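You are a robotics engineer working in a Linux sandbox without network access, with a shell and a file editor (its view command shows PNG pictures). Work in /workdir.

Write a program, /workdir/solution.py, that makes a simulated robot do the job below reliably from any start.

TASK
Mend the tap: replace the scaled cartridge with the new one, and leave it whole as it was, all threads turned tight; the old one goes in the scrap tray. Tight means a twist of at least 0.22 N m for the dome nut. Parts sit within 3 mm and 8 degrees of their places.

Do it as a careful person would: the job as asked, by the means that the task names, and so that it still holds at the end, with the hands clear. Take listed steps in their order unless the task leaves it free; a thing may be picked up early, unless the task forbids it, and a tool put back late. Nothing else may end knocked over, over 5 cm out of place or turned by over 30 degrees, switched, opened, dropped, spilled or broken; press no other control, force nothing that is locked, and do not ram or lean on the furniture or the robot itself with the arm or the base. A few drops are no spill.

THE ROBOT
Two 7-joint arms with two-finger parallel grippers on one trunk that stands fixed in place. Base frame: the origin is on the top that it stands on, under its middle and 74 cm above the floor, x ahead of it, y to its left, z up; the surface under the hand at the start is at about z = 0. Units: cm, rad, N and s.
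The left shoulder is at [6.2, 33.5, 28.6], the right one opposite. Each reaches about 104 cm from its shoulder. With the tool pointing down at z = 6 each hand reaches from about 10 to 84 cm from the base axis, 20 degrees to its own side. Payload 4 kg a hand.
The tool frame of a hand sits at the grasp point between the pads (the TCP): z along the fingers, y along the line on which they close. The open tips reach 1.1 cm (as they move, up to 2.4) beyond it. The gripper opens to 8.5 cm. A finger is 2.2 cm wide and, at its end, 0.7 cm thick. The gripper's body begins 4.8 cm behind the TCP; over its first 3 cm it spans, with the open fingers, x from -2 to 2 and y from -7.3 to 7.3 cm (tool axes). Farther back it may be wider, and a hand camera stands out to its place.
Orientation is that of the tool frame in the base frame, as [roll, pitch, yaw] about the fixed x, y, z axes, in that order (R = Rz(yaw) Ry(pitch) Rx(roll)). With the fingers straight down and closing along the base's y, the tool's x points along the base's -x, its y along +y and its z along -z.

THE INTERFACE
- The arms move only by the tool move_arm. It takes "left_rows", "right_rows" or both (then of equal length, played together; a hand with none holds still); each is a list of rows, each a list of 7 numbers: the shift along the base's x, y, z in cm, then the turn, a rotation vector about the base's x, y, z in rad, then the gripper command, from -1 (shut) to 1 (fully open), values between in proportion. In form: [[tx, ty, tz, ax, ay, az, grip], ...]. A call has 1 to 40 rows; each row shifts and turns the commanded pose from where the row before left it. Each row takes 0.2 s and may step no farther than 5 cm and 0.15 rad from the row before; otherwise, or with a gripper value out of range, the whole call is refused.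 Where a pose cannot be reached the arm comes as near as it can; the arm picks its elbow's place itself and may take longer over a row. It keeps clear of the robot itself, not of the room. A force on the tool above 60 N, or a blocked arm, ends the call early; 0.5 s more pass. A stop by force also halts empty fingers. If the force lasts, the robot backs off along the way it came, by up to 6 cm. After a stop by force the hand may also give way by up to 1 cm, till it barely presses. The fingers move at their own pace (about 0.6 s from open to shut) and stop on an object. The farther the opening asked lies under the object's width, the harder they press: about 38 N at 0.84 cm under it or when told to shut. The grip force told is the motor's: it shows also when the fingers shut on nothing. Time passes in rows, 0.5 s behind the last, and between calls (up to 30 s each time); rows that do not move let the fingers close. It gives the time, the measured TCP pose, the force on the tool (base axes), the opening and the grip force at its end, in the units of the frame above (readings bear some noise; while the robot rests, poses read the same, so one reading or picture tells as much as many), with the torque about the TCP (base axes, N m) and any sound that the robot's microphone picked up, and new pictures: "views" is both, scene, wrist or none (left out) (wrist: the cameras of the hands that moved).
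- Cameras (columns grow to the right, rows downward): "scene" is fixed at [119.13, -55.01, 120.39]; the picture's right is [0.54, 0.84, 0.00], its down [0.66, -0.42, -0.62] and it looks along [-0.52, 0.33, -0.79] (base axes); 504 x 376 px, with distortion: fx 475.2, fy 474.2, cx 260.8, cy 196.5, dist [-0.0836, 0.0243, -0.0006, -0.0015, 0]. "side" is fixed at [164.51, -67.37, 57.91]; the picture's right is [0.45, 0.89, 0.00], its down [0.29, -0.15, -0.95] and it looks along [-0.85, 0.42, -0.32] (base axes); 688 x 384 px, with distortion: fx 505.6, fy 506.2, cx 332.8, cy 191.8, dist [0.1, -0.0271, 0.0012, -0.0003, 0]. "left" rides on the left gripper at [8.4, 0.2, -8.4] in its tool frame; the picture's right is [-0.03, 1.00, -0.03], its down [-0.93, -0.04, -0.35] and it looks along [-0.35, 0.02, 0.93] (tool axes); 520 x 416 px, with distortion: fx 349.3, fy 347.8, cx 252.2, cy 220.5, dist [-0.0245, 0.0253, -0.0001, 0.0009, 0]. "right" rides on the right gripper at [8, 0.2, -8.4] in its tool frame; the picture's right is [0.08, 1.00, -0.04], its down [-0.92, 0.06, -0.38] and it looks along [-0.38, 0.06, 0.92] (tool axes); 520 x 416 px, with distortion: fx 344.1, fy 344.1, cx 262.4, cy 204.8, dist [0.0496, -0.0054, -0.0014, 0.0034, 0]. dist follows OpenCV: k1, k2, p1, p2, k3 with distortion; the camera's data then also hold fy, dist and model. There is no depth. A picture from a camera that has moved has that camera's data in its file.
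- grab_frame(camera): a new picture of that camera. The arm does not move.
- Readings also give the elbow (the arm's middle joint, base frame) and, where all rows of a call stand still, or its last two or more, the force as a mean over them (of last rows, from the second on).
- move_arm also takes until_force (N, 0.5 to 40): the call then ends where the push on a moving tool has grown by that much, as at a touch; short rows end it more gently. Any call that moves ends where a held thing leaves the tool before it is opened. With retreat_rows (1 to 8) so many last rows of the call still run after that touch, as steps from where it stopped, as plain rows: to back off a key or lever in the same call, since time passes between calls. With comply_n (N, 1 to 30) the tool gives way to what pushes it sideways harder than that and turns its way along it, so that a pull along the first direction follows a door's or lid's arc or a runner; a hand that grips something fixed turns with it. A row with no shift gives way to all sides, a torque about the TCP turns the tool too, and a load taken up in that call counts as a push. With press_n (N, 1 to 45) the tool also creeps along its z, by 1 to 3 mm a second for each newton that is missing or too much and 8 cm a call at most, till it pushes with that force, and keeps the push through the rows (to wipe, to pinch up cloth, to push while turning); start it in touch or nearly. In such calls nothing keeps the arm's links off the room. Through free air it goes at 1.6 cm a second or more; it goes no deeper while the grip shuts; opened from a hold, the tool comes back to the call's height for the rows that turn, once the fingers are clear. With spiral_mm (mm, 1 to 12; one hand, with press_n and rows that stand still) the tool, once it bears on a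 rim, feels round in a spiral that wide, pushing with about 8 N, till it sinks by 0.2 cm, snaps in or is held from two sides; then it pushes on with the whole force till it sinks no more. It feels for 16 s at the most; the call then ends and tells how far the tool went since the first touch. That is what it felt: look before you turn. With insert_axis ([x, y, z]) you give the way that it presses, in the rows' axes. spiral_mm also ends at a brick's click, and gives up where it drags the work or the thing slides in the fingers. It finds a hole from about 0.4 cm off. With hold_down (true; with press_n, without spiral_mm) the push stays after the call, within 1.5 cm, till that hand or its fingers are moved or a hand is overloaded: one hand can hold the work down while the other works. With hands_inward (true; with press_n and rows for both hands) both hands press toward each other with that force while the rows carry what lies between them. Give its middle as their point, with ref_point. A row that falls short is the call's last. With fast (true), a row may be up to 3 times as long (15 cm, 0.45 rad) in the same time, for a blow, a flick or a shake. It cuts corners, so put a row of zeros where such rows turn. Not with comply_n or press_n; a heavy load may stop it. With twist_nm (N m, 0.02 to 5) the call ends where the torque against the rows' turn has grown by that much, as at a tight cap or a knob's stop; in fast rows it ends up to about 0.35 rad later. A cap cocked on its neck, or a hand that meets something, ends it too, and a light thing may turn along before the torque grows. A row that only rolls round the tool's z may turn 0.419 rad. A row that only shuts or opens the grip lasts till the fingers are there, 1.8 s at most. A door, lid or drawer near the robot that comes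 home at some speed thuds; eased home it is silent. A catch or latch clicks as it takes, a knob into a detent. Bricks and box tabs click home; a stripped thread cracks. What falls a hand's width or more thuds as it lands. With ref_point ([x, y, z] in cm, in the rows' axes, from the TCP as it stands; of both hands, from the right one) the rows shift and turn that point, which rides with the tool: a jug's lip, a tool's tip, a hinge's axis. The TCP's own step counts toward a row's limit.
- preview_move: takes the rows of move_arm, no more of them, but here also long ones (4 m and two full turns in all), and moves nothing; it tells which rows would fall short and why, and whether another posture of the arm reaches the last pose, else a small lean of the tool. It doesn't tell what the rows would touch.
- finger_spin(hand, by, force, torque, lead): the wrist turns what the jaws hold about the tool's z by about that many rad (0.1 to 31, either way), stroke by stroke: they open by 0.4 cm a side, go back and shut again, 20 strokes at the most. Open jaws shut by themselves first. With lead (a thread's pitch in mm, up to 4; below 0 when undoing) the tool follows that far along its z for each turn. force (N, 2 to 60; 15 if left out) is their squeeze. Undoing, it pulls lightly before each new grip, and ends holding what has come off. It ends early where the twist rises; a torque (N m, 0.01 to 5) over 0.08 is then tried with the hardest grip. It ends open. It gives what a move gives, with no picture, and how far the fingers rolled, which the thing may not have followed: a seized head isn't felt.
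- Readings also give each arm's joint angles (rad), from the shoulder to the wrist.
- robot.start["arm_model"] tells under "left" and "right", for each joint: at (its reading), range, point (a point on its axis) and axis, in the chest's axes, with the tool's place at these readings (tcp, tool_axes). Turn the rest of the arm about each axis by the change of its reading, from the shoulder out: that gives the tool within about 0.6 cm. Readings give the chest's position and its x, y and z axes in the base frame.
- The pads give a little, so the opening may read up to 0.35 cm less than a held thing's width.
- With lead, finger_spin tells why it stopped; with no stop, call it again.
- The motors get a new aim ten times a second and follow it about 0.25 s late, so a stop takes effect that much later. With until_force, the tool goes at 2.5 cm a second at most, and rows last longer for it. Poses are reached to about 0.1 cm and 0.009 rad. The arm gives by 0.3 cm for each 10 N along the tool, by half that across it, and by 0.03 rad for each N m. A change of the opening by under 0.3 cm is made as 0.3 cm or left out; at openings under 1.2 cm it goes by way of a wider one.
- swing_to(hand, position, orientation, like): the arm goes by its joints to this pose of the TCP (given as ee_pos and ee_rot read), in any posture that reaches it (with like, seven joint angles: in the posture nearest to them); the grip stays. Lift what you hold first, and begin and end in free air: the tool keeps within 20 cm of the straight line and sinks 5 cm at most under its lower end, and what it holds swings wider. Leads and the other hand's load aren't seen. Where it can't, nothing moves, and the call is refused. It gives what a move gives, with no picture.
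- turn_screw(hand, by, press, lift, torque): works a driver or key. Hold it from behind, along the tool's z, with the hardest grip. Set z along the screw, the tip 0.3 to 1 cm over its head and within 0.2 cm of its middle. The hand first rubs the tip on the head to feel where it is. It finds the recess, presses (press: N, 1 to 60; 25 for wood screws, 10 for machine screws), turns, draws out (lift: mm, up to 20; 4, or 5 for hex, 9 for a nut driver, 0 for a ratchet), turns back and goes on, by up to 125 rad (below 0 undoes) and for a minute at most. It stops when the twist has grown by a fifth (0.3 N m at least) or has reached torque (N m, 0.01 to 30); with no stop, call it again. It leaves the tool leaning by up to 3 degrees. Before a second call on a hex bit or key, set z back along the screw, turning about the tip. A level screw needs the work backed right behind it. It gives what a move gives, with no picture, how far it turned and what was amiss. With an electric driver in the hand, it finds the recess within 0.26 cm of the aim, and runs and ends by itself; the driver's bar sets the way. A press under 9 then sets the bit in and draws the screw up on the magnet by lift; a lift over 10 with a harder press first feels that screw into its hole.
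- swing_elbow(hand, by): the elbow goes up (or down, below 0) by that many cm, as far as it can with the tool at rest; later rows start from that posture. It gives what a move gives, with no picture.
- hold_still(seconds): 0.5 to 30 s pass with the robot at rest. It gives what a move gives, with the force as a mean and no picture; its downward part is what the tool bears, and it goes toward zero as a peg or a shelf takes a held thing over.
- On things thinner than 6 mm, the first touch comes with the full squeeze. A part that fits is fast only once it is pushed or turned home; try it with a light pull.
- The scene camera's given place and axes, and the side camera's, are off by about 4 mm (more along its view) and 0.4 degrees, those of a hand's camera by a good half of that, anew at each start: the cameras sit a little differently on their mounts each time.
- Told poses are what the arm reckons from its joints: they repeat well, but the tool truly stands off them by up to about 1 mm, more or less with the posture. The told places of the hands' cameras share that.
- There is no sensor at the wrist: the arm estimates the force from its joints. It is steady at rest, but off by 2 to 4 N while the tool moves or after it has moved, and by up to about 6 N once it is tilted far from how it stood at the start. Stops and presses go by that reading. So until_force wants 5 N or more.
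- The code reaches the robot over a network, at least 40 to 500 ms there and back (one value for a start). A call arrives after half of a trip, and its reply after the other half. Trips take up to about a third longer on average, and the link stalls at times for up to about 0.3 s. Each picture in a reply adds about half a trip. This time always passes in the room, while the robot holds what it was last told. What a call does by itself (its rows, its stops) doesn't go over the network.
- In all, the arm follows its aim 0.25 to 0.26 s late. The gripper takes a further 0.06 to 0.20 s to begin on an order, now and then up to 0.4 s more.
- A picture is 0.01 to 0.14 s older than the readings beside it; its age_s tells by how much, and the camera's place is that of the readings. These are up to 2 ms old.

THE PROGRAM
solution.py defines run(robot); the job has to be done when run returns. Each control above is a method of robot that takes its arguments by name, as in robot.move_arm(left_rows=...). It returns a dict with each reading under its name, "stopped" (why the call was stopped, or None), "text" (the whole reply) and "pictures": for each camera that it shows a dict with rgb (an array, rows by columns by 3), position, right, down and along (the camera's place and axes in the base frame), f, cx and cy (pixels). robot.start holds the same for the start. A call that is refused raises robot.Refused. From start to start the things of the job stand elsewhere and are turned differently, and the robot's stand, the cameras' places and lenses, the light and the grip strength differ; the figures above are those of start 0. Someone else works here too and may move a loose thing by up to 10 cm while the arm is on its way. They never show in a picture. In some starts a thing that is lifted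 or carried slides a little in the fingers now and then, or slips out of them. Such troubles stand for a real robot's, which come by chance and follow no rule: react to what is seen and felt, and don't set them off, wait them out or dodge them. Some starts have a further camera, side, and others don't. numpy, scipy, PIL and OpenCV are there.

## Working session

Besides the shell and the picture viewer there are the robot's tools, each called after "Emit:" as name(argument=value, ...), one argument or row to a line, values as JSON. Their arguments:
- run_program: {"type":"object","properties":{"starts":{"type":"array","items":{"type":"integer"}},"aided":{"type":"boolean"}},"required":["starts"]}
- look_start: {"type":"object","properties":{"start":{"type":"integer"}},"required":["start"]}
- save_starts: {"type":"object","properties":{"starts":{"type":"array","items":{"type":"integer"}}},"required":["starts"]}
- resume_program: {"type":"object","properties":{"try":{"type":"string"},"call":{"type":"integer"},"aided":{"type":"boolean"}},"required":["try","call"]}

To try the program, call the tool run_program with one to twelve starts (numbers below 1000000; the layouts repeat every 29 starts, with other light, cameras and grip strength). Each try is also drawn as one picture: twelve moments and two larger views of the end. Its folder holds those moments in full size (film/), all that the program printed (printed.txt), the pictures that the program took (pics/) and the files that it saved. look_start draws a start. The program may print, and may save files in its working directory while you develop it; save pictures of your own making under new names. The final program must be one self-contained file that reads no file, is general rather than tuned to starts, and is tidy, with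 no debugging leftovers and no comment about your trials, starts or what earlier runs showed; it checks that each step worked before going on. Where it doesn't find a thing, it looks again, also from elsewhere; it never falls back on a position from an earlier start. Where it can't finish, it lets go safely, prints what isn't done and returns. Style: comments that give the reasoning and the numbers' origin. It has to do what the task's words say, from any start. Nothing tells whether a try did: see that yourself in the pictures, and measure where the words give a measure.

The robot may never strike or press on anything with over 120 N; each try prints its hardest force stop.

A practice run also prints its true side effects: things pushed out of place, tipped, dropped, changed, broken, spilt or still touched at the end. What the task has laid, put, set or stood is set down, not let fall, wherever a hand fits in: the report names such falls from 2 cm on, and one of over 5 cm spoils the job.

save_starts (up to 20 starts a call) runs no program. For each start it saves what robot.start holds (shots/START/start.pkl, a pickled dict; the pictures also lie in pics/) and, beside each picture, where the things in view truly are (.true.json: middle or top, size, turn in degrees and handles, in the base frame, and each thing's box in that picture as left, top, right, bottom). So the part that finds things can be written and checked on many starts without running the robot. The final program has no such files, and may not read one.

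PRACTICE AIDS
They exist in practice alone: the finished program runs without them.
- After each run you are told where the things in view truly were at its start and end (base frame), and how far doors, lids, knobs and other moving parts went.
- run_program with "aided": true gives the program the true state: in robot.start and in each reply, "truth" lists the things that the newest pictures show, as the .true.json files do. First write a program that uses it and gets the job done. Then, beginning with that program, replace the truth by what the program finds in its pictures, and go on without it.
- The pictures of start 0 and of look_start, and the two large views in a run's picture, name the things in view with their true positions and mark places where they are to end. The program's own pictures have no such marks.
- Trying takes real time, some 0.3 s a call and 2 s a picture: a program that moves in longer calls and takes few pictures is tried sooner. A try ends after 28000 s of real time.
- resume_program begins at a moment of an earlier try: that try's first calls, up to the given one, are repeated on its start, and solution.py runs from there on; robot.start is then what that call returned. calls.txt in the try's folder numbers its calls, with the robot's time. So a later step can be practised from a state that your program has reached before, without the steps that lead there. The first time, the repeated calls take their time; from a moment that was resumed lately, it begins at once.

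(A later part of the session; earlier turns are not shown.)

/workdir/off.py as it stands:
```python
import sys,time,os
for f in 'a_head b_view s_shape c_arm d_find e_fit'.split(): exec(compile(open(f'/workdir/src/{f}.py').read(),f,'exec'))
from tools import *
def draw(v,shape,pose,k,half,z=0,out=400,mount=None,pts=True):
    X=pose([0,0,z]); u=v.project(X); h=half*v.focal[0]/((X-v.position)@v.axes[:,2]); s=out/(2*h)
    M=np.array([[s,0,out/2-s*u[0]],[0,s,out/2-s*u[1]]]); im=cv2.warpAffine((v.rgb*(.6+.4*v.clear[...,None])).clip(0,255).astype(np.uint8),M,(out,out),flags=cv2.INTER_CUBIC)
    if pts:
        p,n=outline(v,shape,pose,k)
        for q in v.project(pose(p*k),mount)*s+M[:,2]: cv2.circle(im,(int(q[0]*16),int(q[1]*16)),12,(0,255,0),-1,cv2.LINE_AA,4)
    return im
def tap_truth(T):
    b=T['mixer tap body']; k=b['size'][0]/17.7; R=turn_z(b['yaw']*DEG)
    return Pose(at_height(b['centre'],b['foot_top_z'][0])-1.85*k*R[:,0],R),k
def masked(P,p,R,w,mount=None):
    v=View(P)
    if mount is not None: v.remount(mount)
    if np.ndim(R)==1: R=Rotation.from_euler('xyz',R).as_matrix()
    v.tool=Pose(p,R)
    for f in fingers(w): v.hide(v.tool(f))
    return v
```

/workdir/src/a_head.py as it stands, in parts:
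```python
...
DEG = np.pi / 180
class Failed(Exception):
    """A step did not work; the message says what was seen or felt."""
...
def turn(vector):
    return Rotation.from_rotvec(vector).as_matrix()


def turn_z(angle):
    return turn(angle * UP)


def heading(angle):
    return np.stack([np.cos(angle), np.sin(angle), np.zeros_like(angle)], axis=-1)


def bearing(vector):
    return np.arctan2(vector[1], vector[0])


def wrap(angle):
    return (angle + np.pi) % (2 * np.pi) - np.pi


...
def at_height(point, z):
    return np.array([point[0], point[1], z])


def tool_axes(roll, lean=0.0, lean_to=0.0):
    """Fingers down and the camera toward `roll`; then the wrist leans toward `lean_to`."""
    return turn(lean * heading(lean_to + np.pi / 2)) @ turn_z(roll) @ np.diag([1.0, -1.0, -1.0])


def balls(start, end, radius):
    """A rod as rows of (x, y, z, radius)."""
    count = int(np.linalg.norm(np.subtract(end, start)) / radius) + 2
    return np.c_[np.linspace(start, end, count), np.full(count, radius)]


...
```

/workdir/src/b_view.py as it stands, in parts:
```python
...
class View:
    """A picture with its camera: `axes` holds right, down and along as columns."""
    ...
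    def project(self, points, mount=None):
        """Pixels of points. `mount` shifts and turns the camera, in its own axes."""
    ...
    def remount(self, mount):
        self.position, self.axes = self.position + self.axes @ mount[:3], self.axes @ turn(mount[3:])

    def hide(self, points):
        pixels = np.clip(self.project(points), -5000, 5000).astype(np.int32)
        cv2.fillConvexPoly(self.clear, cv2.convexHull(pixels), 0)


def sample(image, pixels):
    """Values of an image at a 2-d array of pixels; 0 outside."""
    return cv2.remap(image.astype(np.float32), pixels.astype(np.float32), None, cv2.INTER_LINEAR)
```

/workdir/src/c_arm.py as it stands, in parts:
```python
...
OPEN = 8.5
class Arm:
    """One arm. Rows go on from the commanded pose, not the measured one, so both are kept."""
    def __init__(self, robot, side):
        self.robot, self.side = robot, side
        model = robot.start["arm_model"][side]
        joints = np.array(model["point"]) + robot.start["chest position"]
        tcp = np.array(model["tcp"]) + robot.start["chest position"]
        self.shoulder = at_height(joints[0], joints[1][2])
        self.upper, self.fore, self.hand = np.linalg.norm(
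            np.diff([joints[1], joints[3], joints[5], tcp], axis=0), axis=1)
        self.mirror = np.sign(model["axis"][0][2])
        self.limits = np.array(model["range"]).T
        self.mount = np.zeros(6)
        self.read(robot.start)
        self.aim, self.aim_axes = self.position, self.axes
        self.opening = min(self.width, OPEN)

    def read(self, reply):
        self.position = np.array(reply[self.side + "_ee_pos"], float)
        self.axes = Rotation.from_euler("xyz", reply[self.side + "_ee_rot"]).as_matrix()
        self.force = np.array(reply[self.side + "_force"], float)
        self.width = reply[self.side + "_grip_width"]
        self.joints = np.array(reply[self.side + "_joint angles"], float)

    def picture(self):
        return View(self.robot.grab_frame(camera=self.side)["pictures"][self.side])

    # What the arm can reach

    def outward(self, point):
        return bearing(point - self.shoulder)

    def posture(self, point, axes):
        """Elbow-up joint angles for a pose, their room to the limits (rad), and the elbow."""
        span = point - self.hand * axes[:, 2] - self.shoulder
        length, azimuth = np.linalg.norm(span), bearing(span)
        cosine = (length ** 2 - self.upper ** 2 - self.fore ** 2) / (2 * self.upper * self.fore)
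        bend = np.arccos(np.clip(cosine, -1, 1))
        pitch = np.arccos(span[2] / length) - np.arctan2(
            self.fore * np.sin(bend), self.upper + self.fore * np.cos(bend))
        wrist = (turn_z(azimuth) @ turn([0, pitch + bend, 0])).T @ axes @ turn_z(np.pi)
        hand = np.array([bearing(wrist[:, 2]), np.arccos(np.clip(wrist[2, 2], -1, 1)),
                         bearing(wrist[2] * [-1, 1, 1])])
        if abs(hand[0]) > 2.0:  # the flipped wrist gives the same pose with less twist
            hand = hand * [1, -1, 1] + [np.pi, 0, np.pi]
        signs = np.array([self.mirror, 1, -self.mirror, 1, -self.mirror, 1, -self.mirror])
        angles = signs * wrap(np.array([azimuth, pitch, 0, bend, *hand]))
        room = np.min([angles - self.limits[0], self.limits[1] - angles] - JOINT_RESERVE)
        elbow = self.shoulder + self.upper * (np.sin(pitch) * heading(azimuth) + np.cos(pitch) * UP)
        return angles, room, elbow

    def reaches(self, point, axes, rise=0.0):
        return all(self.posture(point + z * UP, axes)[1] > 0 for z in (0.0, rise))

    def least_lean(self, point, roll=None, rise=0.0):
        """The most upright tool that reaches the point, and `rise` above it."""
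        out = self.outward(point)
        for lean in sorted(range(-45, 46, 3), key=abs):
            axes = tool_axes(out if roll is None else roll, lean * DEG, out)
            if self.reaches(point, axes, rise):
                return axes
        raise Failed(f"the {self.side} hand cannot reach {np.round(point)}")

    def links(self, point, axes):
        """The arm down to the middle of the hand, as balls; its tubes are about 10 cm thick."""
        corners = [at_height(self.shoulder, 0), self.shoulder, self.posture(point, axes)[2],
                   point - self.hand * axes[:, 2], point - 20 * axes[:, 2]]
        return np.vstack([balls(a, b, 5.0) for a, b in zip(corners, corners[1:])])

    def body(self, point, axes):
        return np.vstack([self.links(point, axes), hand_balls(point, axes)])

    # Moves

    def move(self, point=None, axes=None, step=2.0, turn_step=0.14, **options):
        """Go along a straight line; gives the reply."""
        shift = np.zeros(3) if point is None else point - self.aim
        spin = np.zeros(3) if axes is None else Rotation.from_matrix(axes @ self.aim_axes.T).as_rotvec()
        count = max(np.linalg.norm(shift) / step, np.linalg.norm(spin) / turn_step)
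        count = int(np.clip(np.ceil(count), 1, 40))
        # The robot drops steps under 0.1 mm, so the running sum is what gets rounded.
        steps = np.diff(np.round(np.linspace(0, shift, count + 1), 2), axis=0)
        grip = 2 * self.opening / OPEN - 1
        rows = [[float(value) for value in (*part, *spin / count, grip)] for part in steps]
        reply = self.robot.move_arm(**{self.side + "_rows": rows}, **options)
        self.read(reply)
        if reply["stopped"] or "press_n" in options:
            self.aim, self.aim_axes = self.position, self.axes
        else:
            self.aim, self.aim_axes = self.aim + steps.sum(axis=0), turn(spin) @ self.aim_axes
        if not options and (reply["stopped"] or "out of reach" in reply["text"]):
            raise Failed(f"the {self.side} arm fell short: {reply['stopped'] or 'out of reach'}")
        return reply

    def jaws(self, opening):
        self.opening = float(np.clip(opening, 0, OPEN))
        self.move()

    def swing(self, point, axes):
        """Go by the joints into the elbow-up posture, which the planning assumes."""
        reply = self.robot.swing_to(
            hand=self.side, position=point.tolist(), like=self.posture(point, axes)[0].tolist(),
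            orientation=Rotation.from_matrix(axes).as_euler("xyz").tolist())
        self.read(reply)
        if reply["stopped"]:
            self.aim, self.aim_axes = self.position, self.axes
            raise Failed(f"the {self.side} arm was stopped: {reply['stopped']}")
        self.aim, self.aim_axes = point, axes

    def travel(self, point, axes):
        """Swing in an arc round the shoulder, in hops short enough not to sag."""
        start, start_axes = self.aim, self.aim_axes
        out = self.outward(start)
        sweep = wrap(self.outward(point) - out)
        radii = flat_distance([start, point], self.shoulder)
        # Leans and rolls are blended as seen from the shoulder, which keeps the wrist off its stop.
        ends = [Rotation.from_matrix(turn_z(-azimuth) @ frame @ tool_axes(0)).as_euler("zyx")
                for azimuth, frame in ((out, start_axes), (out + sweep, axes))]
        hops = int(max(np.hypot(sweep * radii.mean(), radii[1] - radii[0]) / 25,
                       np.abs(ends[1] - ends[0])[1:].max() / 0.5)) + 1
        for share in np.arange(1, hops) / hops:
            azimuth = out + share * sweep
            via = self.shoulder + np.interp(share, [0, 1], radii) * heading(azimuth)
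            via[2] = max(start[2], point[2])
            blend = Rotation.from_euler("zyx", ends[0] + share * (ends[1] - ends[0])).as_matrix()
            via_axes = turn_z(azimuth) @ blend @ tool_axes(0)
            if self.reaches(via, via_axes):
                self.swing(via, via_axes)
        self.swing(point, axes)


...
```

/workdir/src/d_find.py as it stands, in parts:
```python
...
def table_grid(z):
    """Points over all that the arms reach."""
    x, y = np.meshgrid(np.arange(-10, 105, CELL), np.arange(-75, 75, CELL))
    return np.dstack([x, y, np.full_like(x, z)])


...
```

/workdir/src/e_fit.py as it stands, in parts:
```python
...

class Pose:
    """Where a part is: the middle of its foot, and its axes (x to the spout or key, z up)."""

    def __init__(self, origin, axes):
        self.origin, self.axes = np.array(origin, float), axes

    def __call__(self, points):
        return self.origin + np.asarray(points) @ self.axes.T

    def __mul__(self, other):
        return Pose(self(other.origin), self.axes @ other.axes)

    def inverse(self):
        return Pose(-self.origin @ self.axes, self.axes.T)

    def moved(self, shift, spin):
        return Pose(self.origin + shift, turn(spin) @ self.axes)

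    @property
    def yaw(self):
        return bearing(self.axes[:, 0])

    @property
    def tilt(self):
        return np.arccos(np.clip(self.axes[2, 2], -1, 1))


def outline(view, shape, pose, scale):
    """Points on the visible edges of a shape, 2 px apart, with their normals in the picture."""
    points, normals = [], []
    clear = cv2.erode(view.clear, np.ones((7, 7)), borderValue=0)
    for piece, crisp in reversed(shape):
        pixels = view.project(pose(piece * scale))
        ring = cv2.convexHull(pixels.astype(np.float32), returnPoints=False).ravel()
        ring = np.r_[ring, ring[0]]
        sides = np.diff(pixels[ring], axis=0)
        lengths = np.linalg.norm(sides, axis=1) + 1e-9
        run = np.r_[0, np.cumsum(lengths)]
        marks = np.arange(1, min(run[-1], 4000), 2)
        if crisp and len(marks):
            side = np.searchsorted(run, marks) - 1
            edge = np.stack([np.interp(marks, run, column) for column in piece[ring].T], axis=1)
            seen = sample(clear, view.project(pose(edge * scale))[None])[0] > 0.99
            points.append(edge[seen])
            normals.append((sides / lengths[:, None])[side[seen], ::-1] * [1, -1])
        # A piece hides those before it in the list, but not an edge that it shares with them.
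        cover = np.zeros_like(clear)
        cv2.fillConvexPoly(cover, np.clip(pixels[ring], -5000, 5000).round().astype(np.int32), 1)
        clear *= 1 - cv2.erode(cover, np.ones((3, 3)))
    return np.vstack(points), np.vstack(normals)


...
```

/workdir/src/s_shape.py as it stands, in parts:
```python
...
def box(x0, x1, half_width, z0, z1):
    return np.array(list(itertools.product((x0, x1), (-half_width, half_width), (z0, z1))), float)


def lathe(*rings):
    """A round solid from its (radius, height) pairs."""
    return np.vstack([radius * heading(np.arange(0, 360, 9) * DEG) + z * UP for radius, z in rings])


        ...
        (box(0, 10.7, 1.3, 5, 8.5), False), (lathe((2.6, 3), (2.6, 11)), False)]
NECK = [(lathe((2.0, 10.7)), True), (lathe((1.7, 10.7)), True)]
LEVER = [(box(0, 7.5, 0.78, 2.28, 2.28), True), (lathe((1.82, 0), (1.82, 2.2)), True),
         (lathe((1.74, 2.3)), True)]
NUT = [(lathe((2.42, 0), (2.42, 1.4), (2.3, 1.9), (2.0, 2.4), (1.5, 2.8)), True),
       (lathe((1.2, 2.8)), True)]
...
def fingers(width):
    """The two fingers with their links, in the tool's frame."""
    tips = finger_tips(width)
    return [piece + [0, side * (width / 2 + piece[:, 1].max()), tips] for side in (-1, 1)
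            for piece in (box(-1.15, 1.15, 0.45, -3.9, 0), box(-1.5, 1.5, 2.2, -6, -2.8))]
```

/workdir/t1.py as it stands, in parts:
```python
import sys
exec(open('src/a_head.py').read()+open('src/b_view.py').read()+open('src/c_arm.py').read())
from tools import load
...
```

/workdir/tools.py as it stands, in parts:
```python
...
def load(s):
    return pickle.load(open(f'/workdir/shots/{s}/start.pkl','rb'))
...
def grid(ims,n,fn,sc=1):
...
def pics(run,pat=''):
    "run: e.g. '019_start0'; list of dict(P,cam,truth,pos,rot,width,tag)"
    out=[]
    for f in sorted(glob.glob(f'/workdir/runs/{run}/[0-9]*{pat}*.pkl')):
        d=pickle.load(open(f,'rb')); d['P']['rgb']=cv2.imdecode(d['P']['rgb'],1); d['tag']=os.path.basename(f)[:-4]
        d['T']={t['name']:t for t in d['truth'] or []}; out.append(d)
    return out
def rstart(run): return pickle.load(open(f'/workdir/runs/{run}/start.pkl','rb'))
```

View /workdir/v/r2.png

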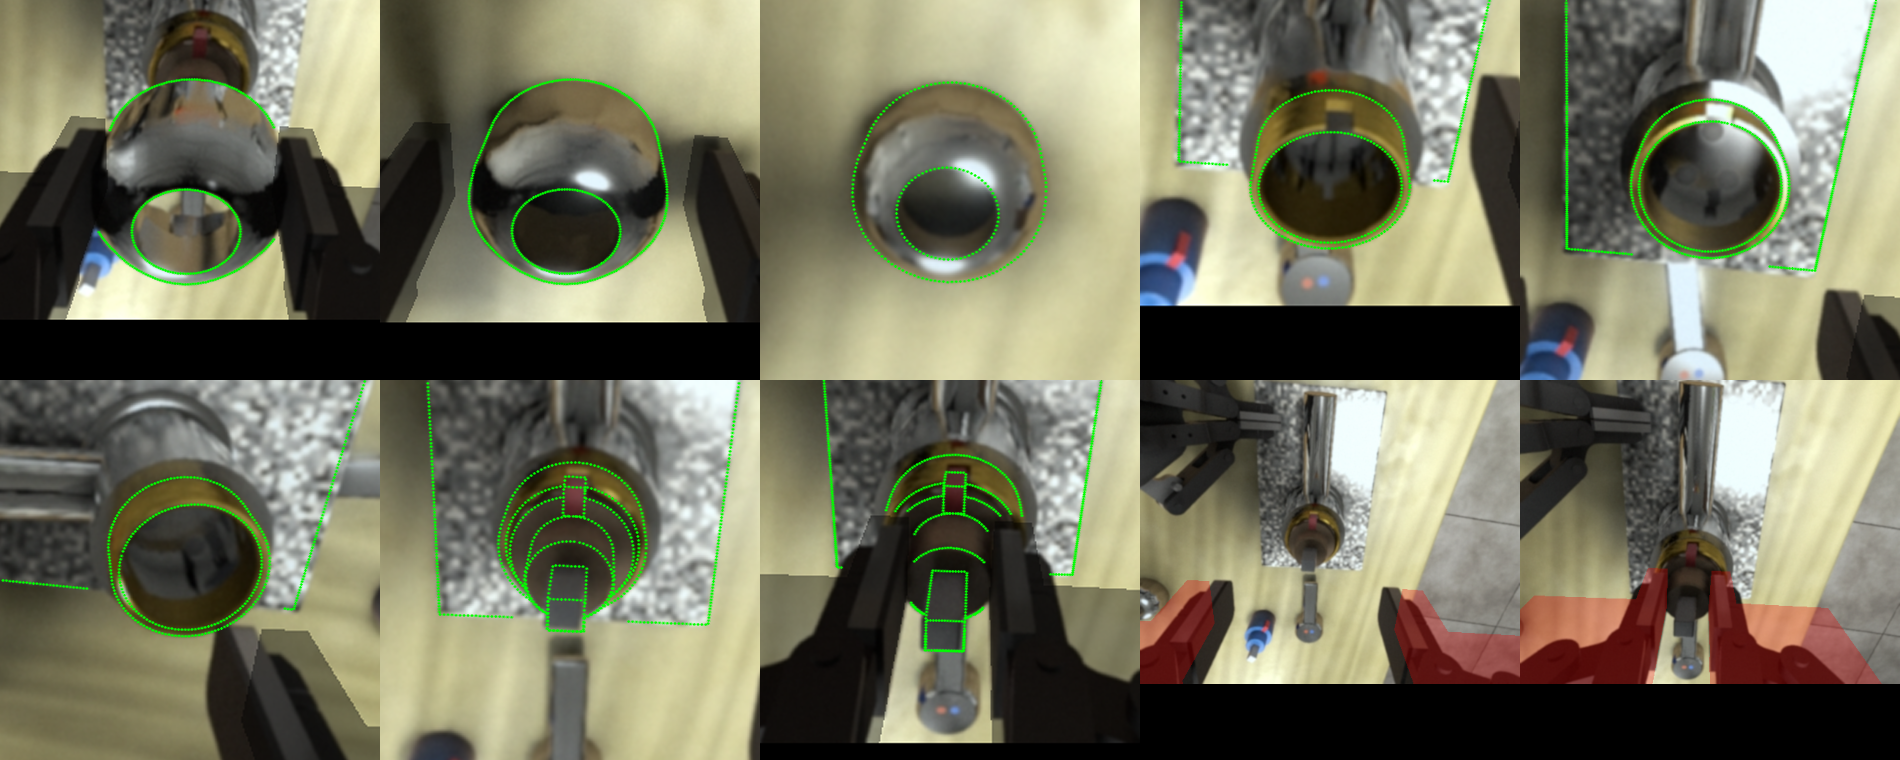

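```bash
cd /workdir && python - <<'EOF'
s=open('src/s_shape.py').read()
s=s.replace("NECK = [(lathe((2.0, 10.7)), True), (lathe((1.7, 10.7)), True)]","NECK = [(lathe((2.08, 10.7)), True), (lathe((1.76, 10.7)), True)]")
s=s.replace("(2.42, 1.4), (2.3, 1.9), (2.0, 2.4), (1.5, 2.8)","(2.42, 1.47), (2.36, 1.9), (1.95, 2.4), (1.52, 2.8)")
s=s.replace("box(-1.5, 1.5, 2.2, -6, -2.8)","box(-1.5, 1.5, 1.6, -6, -3.2)")
open('src/s_shape.py','w').write(s)
s=open('src/c_arm.py').read()
s=s.replace('''        return View(self.robot.grab_frame(camera=self.side)["pictures"][self.side])
''','''        view = View(self.robot.grab_frame(camera=self.side)["pictures"][self.side])
        view.remount(self.mount)
        for piece in fingers(self.width):
            view.hide(self.pose(piece))
        return view
''')
s=s.replace('''        self.position = np.array(reply[self.side + "_ee_pos"], float)
        self.axes = Rotation.from_euler("xyz", reply[self.side + "_ee_rot"]).as_matrix()
''','''        self.pose = Pose(reply[self.side + "_ee_pos"],
                         Rotation.from_euler("xyz", reply[self.side + "_ee_rot"]).as_matrix())
''')
head=s[:s.index("    # What the arm can reach")].replace("self.aim, self.aim_axes = self.position, self.axes","self.aim = self.pose")
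open('src/c_arm.py','w').write(head+'''    # What the arm can reach

    def outward(self, point):
        return bearing(point - self.shoulder)

    def posture(self, pose):
        """Joint angles for a pose, with the elbow straight above the line from shoulder to wrist."""
        span = pose([0, 0, -self.hand]) - self.shoulder
        length, azimuth = np.linalg.norm(span), bearing(span)
        cosine = (length ** 2 - self.upper ** 2 - self.fore ** 2) / (2 * self.upper * self.fore)
        bend = np.arccos(np.clip(cosine, -1, 1))
        pitch = np.arccos(span[2] / length) - np.arctan2(
            self.fore * np.sin(bend), self.upper + self.fore * np.cos(bend))
        wrist = (turn_z(azimuth) @ turn([0, pitch + bend, 0])).T @ pose.axes @ turn_z(np.pi)
        hand = np.array([bearing(wrist[:, 2]), np.arccos(np.clip(wrist[2, 2], -1, 1)),
                         bearing(wrist[2] * [-1, 1, 1])])
        if abs(hand[0]) > 2.0:  # the flipped wrist gives the same pose with less twist
            hand = hand * [1, -1, 1] + [np.pi, 0, np.pi]
        return self.signs * wrap(np.array([azimuth, pitch, 0, bend, *hand]))

    def forward(self, angles):
        """The elbow, the wrist and the tool's pose at some joint angles."""
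        angles = self.signs * angles
        upper = Rotation.from_euler("ZYZ", angles[:3]).as_matrix()
        fore = upper @ turn([0, angles[3], 0])
        tool = fore @ Rotation.from_euler("ZYZ", angles[4:] + [0, 0, np.pi]).as_matrix()
        elbow = self.shoulder + self.upper * upper[:, 2]
        wrist = elbow + self.fore * fore[:, 2]
        return elbow, wrist, Pose(wrist + self.hand * tool[:, 2], tool)

    def room(self, *poses):
        """The least room (rad) that the joints have in these poses; below 0 is out of reach."""
        return min(np.min([angles - self.limits[0], self.limits[1] - angles] - JOINT_RESERVE)
                   for angles in map(self.posture, poses))

    def pointing(self, point, back, top, roll=None, least_lean=0):
        """The most upright pose that points at `point` from `back` away and can withdraw to the
        height `top`. Leaning reaches what is too near or too far. None if nothing does."""
        out = self.outward(point)
        for lean in sorted(range(-45, 46, 3), key=abs):
            axes = tool_axes(out if roll is None else roll, lean * DEG, out)
            pose = Pose(point - back * axes[:, 2], axes)
            if abs(lean) >= least_lean and self.room(pose, withdrawn(pose, top)) > 0:
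                return pose
        return None

    def links(self, pose):
        """The arm down to the middle of the hand, as balls; its tubes are about 10 cm thick."""
        elbow, wrist, _ = self.forward(self.posture(pose))
        corners = [at_height(self.shoulder, 0), self.shoulder, elbow, wrist, pose([0, 0, -20])]
        return np.vstack([balls(a, b, 5.0) for a, b in zip(corners, corners[1:])])

    def body(self, pose):
        return np.vstack([self.links(pose), hand_balls(pose)])

    # Moves

    def step(self, shift=(0, 0, 0), spin=(0, 0, 0), stride=2.0, turn_stride=0.14, **options):
        """Shift and turn the tool evenly, by so much in a row at most; gives the reply."""
        count = max(np.linalg.norm(shift) / stride, np.linalg.norm(spin) / turn_stride)
        count = int(np.clip(np.ceil(count), 1, 40))
        # The robot drops steps under 0.1 mm, so the running sum is what gets rounded.
        parts = np.diff(np.round(np.linspace(0, shift, count + 1), 2), axis=0)
        grip = 2 * self.opening / OPEN - 1
        rows = [[float(value) for value in (*part, *np.divide(spin, count), grip)] for part in parts]
        reply = self.robot.move_arm(**{self.side + "_rows": rows}, **options)
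        self.read(reply)
        short = reply["stopped"] or ("out of reach" in reply["text"] and "out of reach")
        self.aim = self.pose if short or "press_n" in options else self.aim.moved(parts.sum(0), spin)
        if short and not options:
            raise Failed(f"the {self.side} arm fell short: {short}")
        return reply

    def move(self, pose, **options):
        spin = Rotation.from_matrix(pose.axes @ self.aim.axes.T).as_rotvec()
        return self.step(pose.origin - self.aim.origin, spin, **options)

    def feel(self, pose):
        """Creep to a pose; True if something was touched first. The force is off by up to 4 N."""
        return bool(self.move(pose, stride=0.25, until_force=7)["stopped"])

    def jaws(self, opening):
        self.opening = float(np.clip(opening, 0, OPEN))
        self.step()

    def swing(self, pose):
        """Go by the joints into the posture that the planning assumes."""
        reply = self.robot.swing_to(
            hand=self.side, position=pose.origin.tolist(), like=self.posture(pose).tolist(),
            orientation=Rotation.from_matrix(pose.axes).as_euler("xyz").tolist())
        self.read(reply)
        self.aim = self.pose if reply["stopped"] else pose
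        if reply["stopped"]:
            raise Failed(f"the {self.side} arm was stopped: {reply['stopped']}")

    def travel(self, pose):
        """Swing to a pose in free air, in hops that are too short to sag."""
        goal, level = self.posture(pose), max(self.aim.origin[2], pose.origin[2])
        roll = (goal[6] - self.joints[6]) * self.signs[6]
        if abs(roll) > 0.6:  # rows roll the hand much sooner than a swing does
            self.step(spin=roll * self.aim.axes[:, 2], turn_stride=0.25)
        hops = int(np.abs(goal - self.joints)[:6].max() / 0.7) + 1
        for angles in np.linspace(self.joints, goal, hops + 1)[1:-1]:
            via = self.forward(angles)[2]
            via.origin[2] = level
            if self.room(via) > -0.05:
                self.swing(via)
        self.swing(pose)


# Kept from the lower and upper joint limits (rad); the elbow stays bent enough to be steered.
JOINT_RESERVE = np.array([[0.2, 0.1, 0, 0.45, 0.2, 0.1, 0.15], [0.2, 0.1, 0, 0.08, 0.2, 0.1, 0.15]])


def withdrawn(pose, z):
    """The pose moved back along the fingers to the height z."""
    return Pose(pose([0, 0, (z - pose.origin[2]) / pose.axes[2, 2]]), pose.axes)


def hand_balls(pose):
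    """Fingers, knuckles, palm and camera, from the gripper's given sizes."""
    rods = [([0, -2.5, 0], [0, 2.5, 0], 2.0), ([0, -5, -6], [0, 5, -6], 2.3),
            ([-1, 0, -11], [0, 0, -20], 5.0), ([8, 0, -10], [6, 0, -14], 3.3)]
    return np.vstack([balls(pose(a), pose(b), radius) for a, b, radius in rods])

''')
s=open('src/c_arm.py').read()
s=s.replace('''        self.mirror = np.sign(model["axis"][0][2])
''','''        mirror = np.sign(model["axis"][0][2])
        self.signs = np.array([mirror, 1, -mirror, 1, -mirror, 1, -mirror])
''')
open('src/c_arm.py','w').write(s)
# Pose goes to the geometry section
e=open('src/e_fit.py').read(); i,j=e.index("class Pose:"),e.index("def outline")
pose=e[i:j].replace("def moved(self, shift, spin):","def moved(self, shift, spin=(0, 0, 0)):").replace('''"""Where a part is: the middle of its foot, and its axes (x to the spout or key, z up)."""''','''"""A place with its axes as columns. Called with its own points, it gives base-frame ones."""''')
open('src/e_fit.py','w').write(e[:i]+e[j:])
h=open('src/a_head.py').read(); open('src/a_head.py','w').write(h.replace("def tool_axes(",pose+"def tool_axes("))
EOF
cat >> src/d_find.py <<'EOF'

def bare_wood(view, probes):
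    """Where a view shows bare table. Its colour is learnt at probes, most of which lie on it."""
    tint = cv2.blur(np.dstack([view.redness, view.blueness]), (5, 5))
    pixels = view.project(probes)[None]
    tints = sample(tint, pixels)[sample(view.clear, pixels) > 0.99]
    # Wood is the warmer half of what is there, and clearly warmer than granite, paper or tiles.
    tints = tints[tints[:, 1] < min(-0.25, np.median(tints[:, 1]) + 0.05)] if len(tints) else tints
    if len(tints) < 0.1 * len(probes):
        return np.zeros_like(view.clear)
    wood = np.median(tints, axis=0)
    return view.clear * (np.linalg.norm(tint - wood, axis=2) < 0.3 * np.linalg.norm(wood))

EOF
cat > t7.py <<'EOF'
from off import *
class Rb: start=load(0)
for side in('left','right'):
    A=Arm(Rb,side); e,w,P=A.forward(A.joints); print(e.round(1),Rb.start[side+'_elbow'],(P.origin-A.pose.origin).round(2),np.abs(P.axes-A.pose.axes).max().round(3))
ims=[]
for s in range(12):
    run='019_start%d'%s; D=pics(run)[:7]; st=rstart(run); T={}
    for d in D: T.update(d['T'])
    V=[masked(d['P'],d['pos'],d['rot'],d['width']) for d in D[:6]]+[View(D[6]['P'])]+[View(p) for p in st['pictures'].values()]
    pts=np.array([at_height(T[n].get('centre') or T[n]['top'],0) for n in('mixer tap body','new cartridge','scrap tray')])
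    probes=np.vstack([p+r*heading(np.arange(0,360,10)*DEG) for p in pts for r in (11,14)])
    G=table_grid(0.)[::2,::2]
    n=sum(sample(bare_wood(v,probes),v.project(G)) for v in V)
    ims.append(np.dstack([(n>0.5)*120,(n>1.5)*200,(n>2.5)*255]).astype(np.uint8))
grid(ims,6,'v/r2.png')
EOF
python t7.py
```

```text
[13.2 29.9 69.9] [13.3, 30.48, 69.99] [ 0.44 -0.06 -0.04] 0.001
[ 18.9 -51.3  64.2] [19.39, -50.29, 64.51] [-0.03 -1.31 -0.63] 0.002
```

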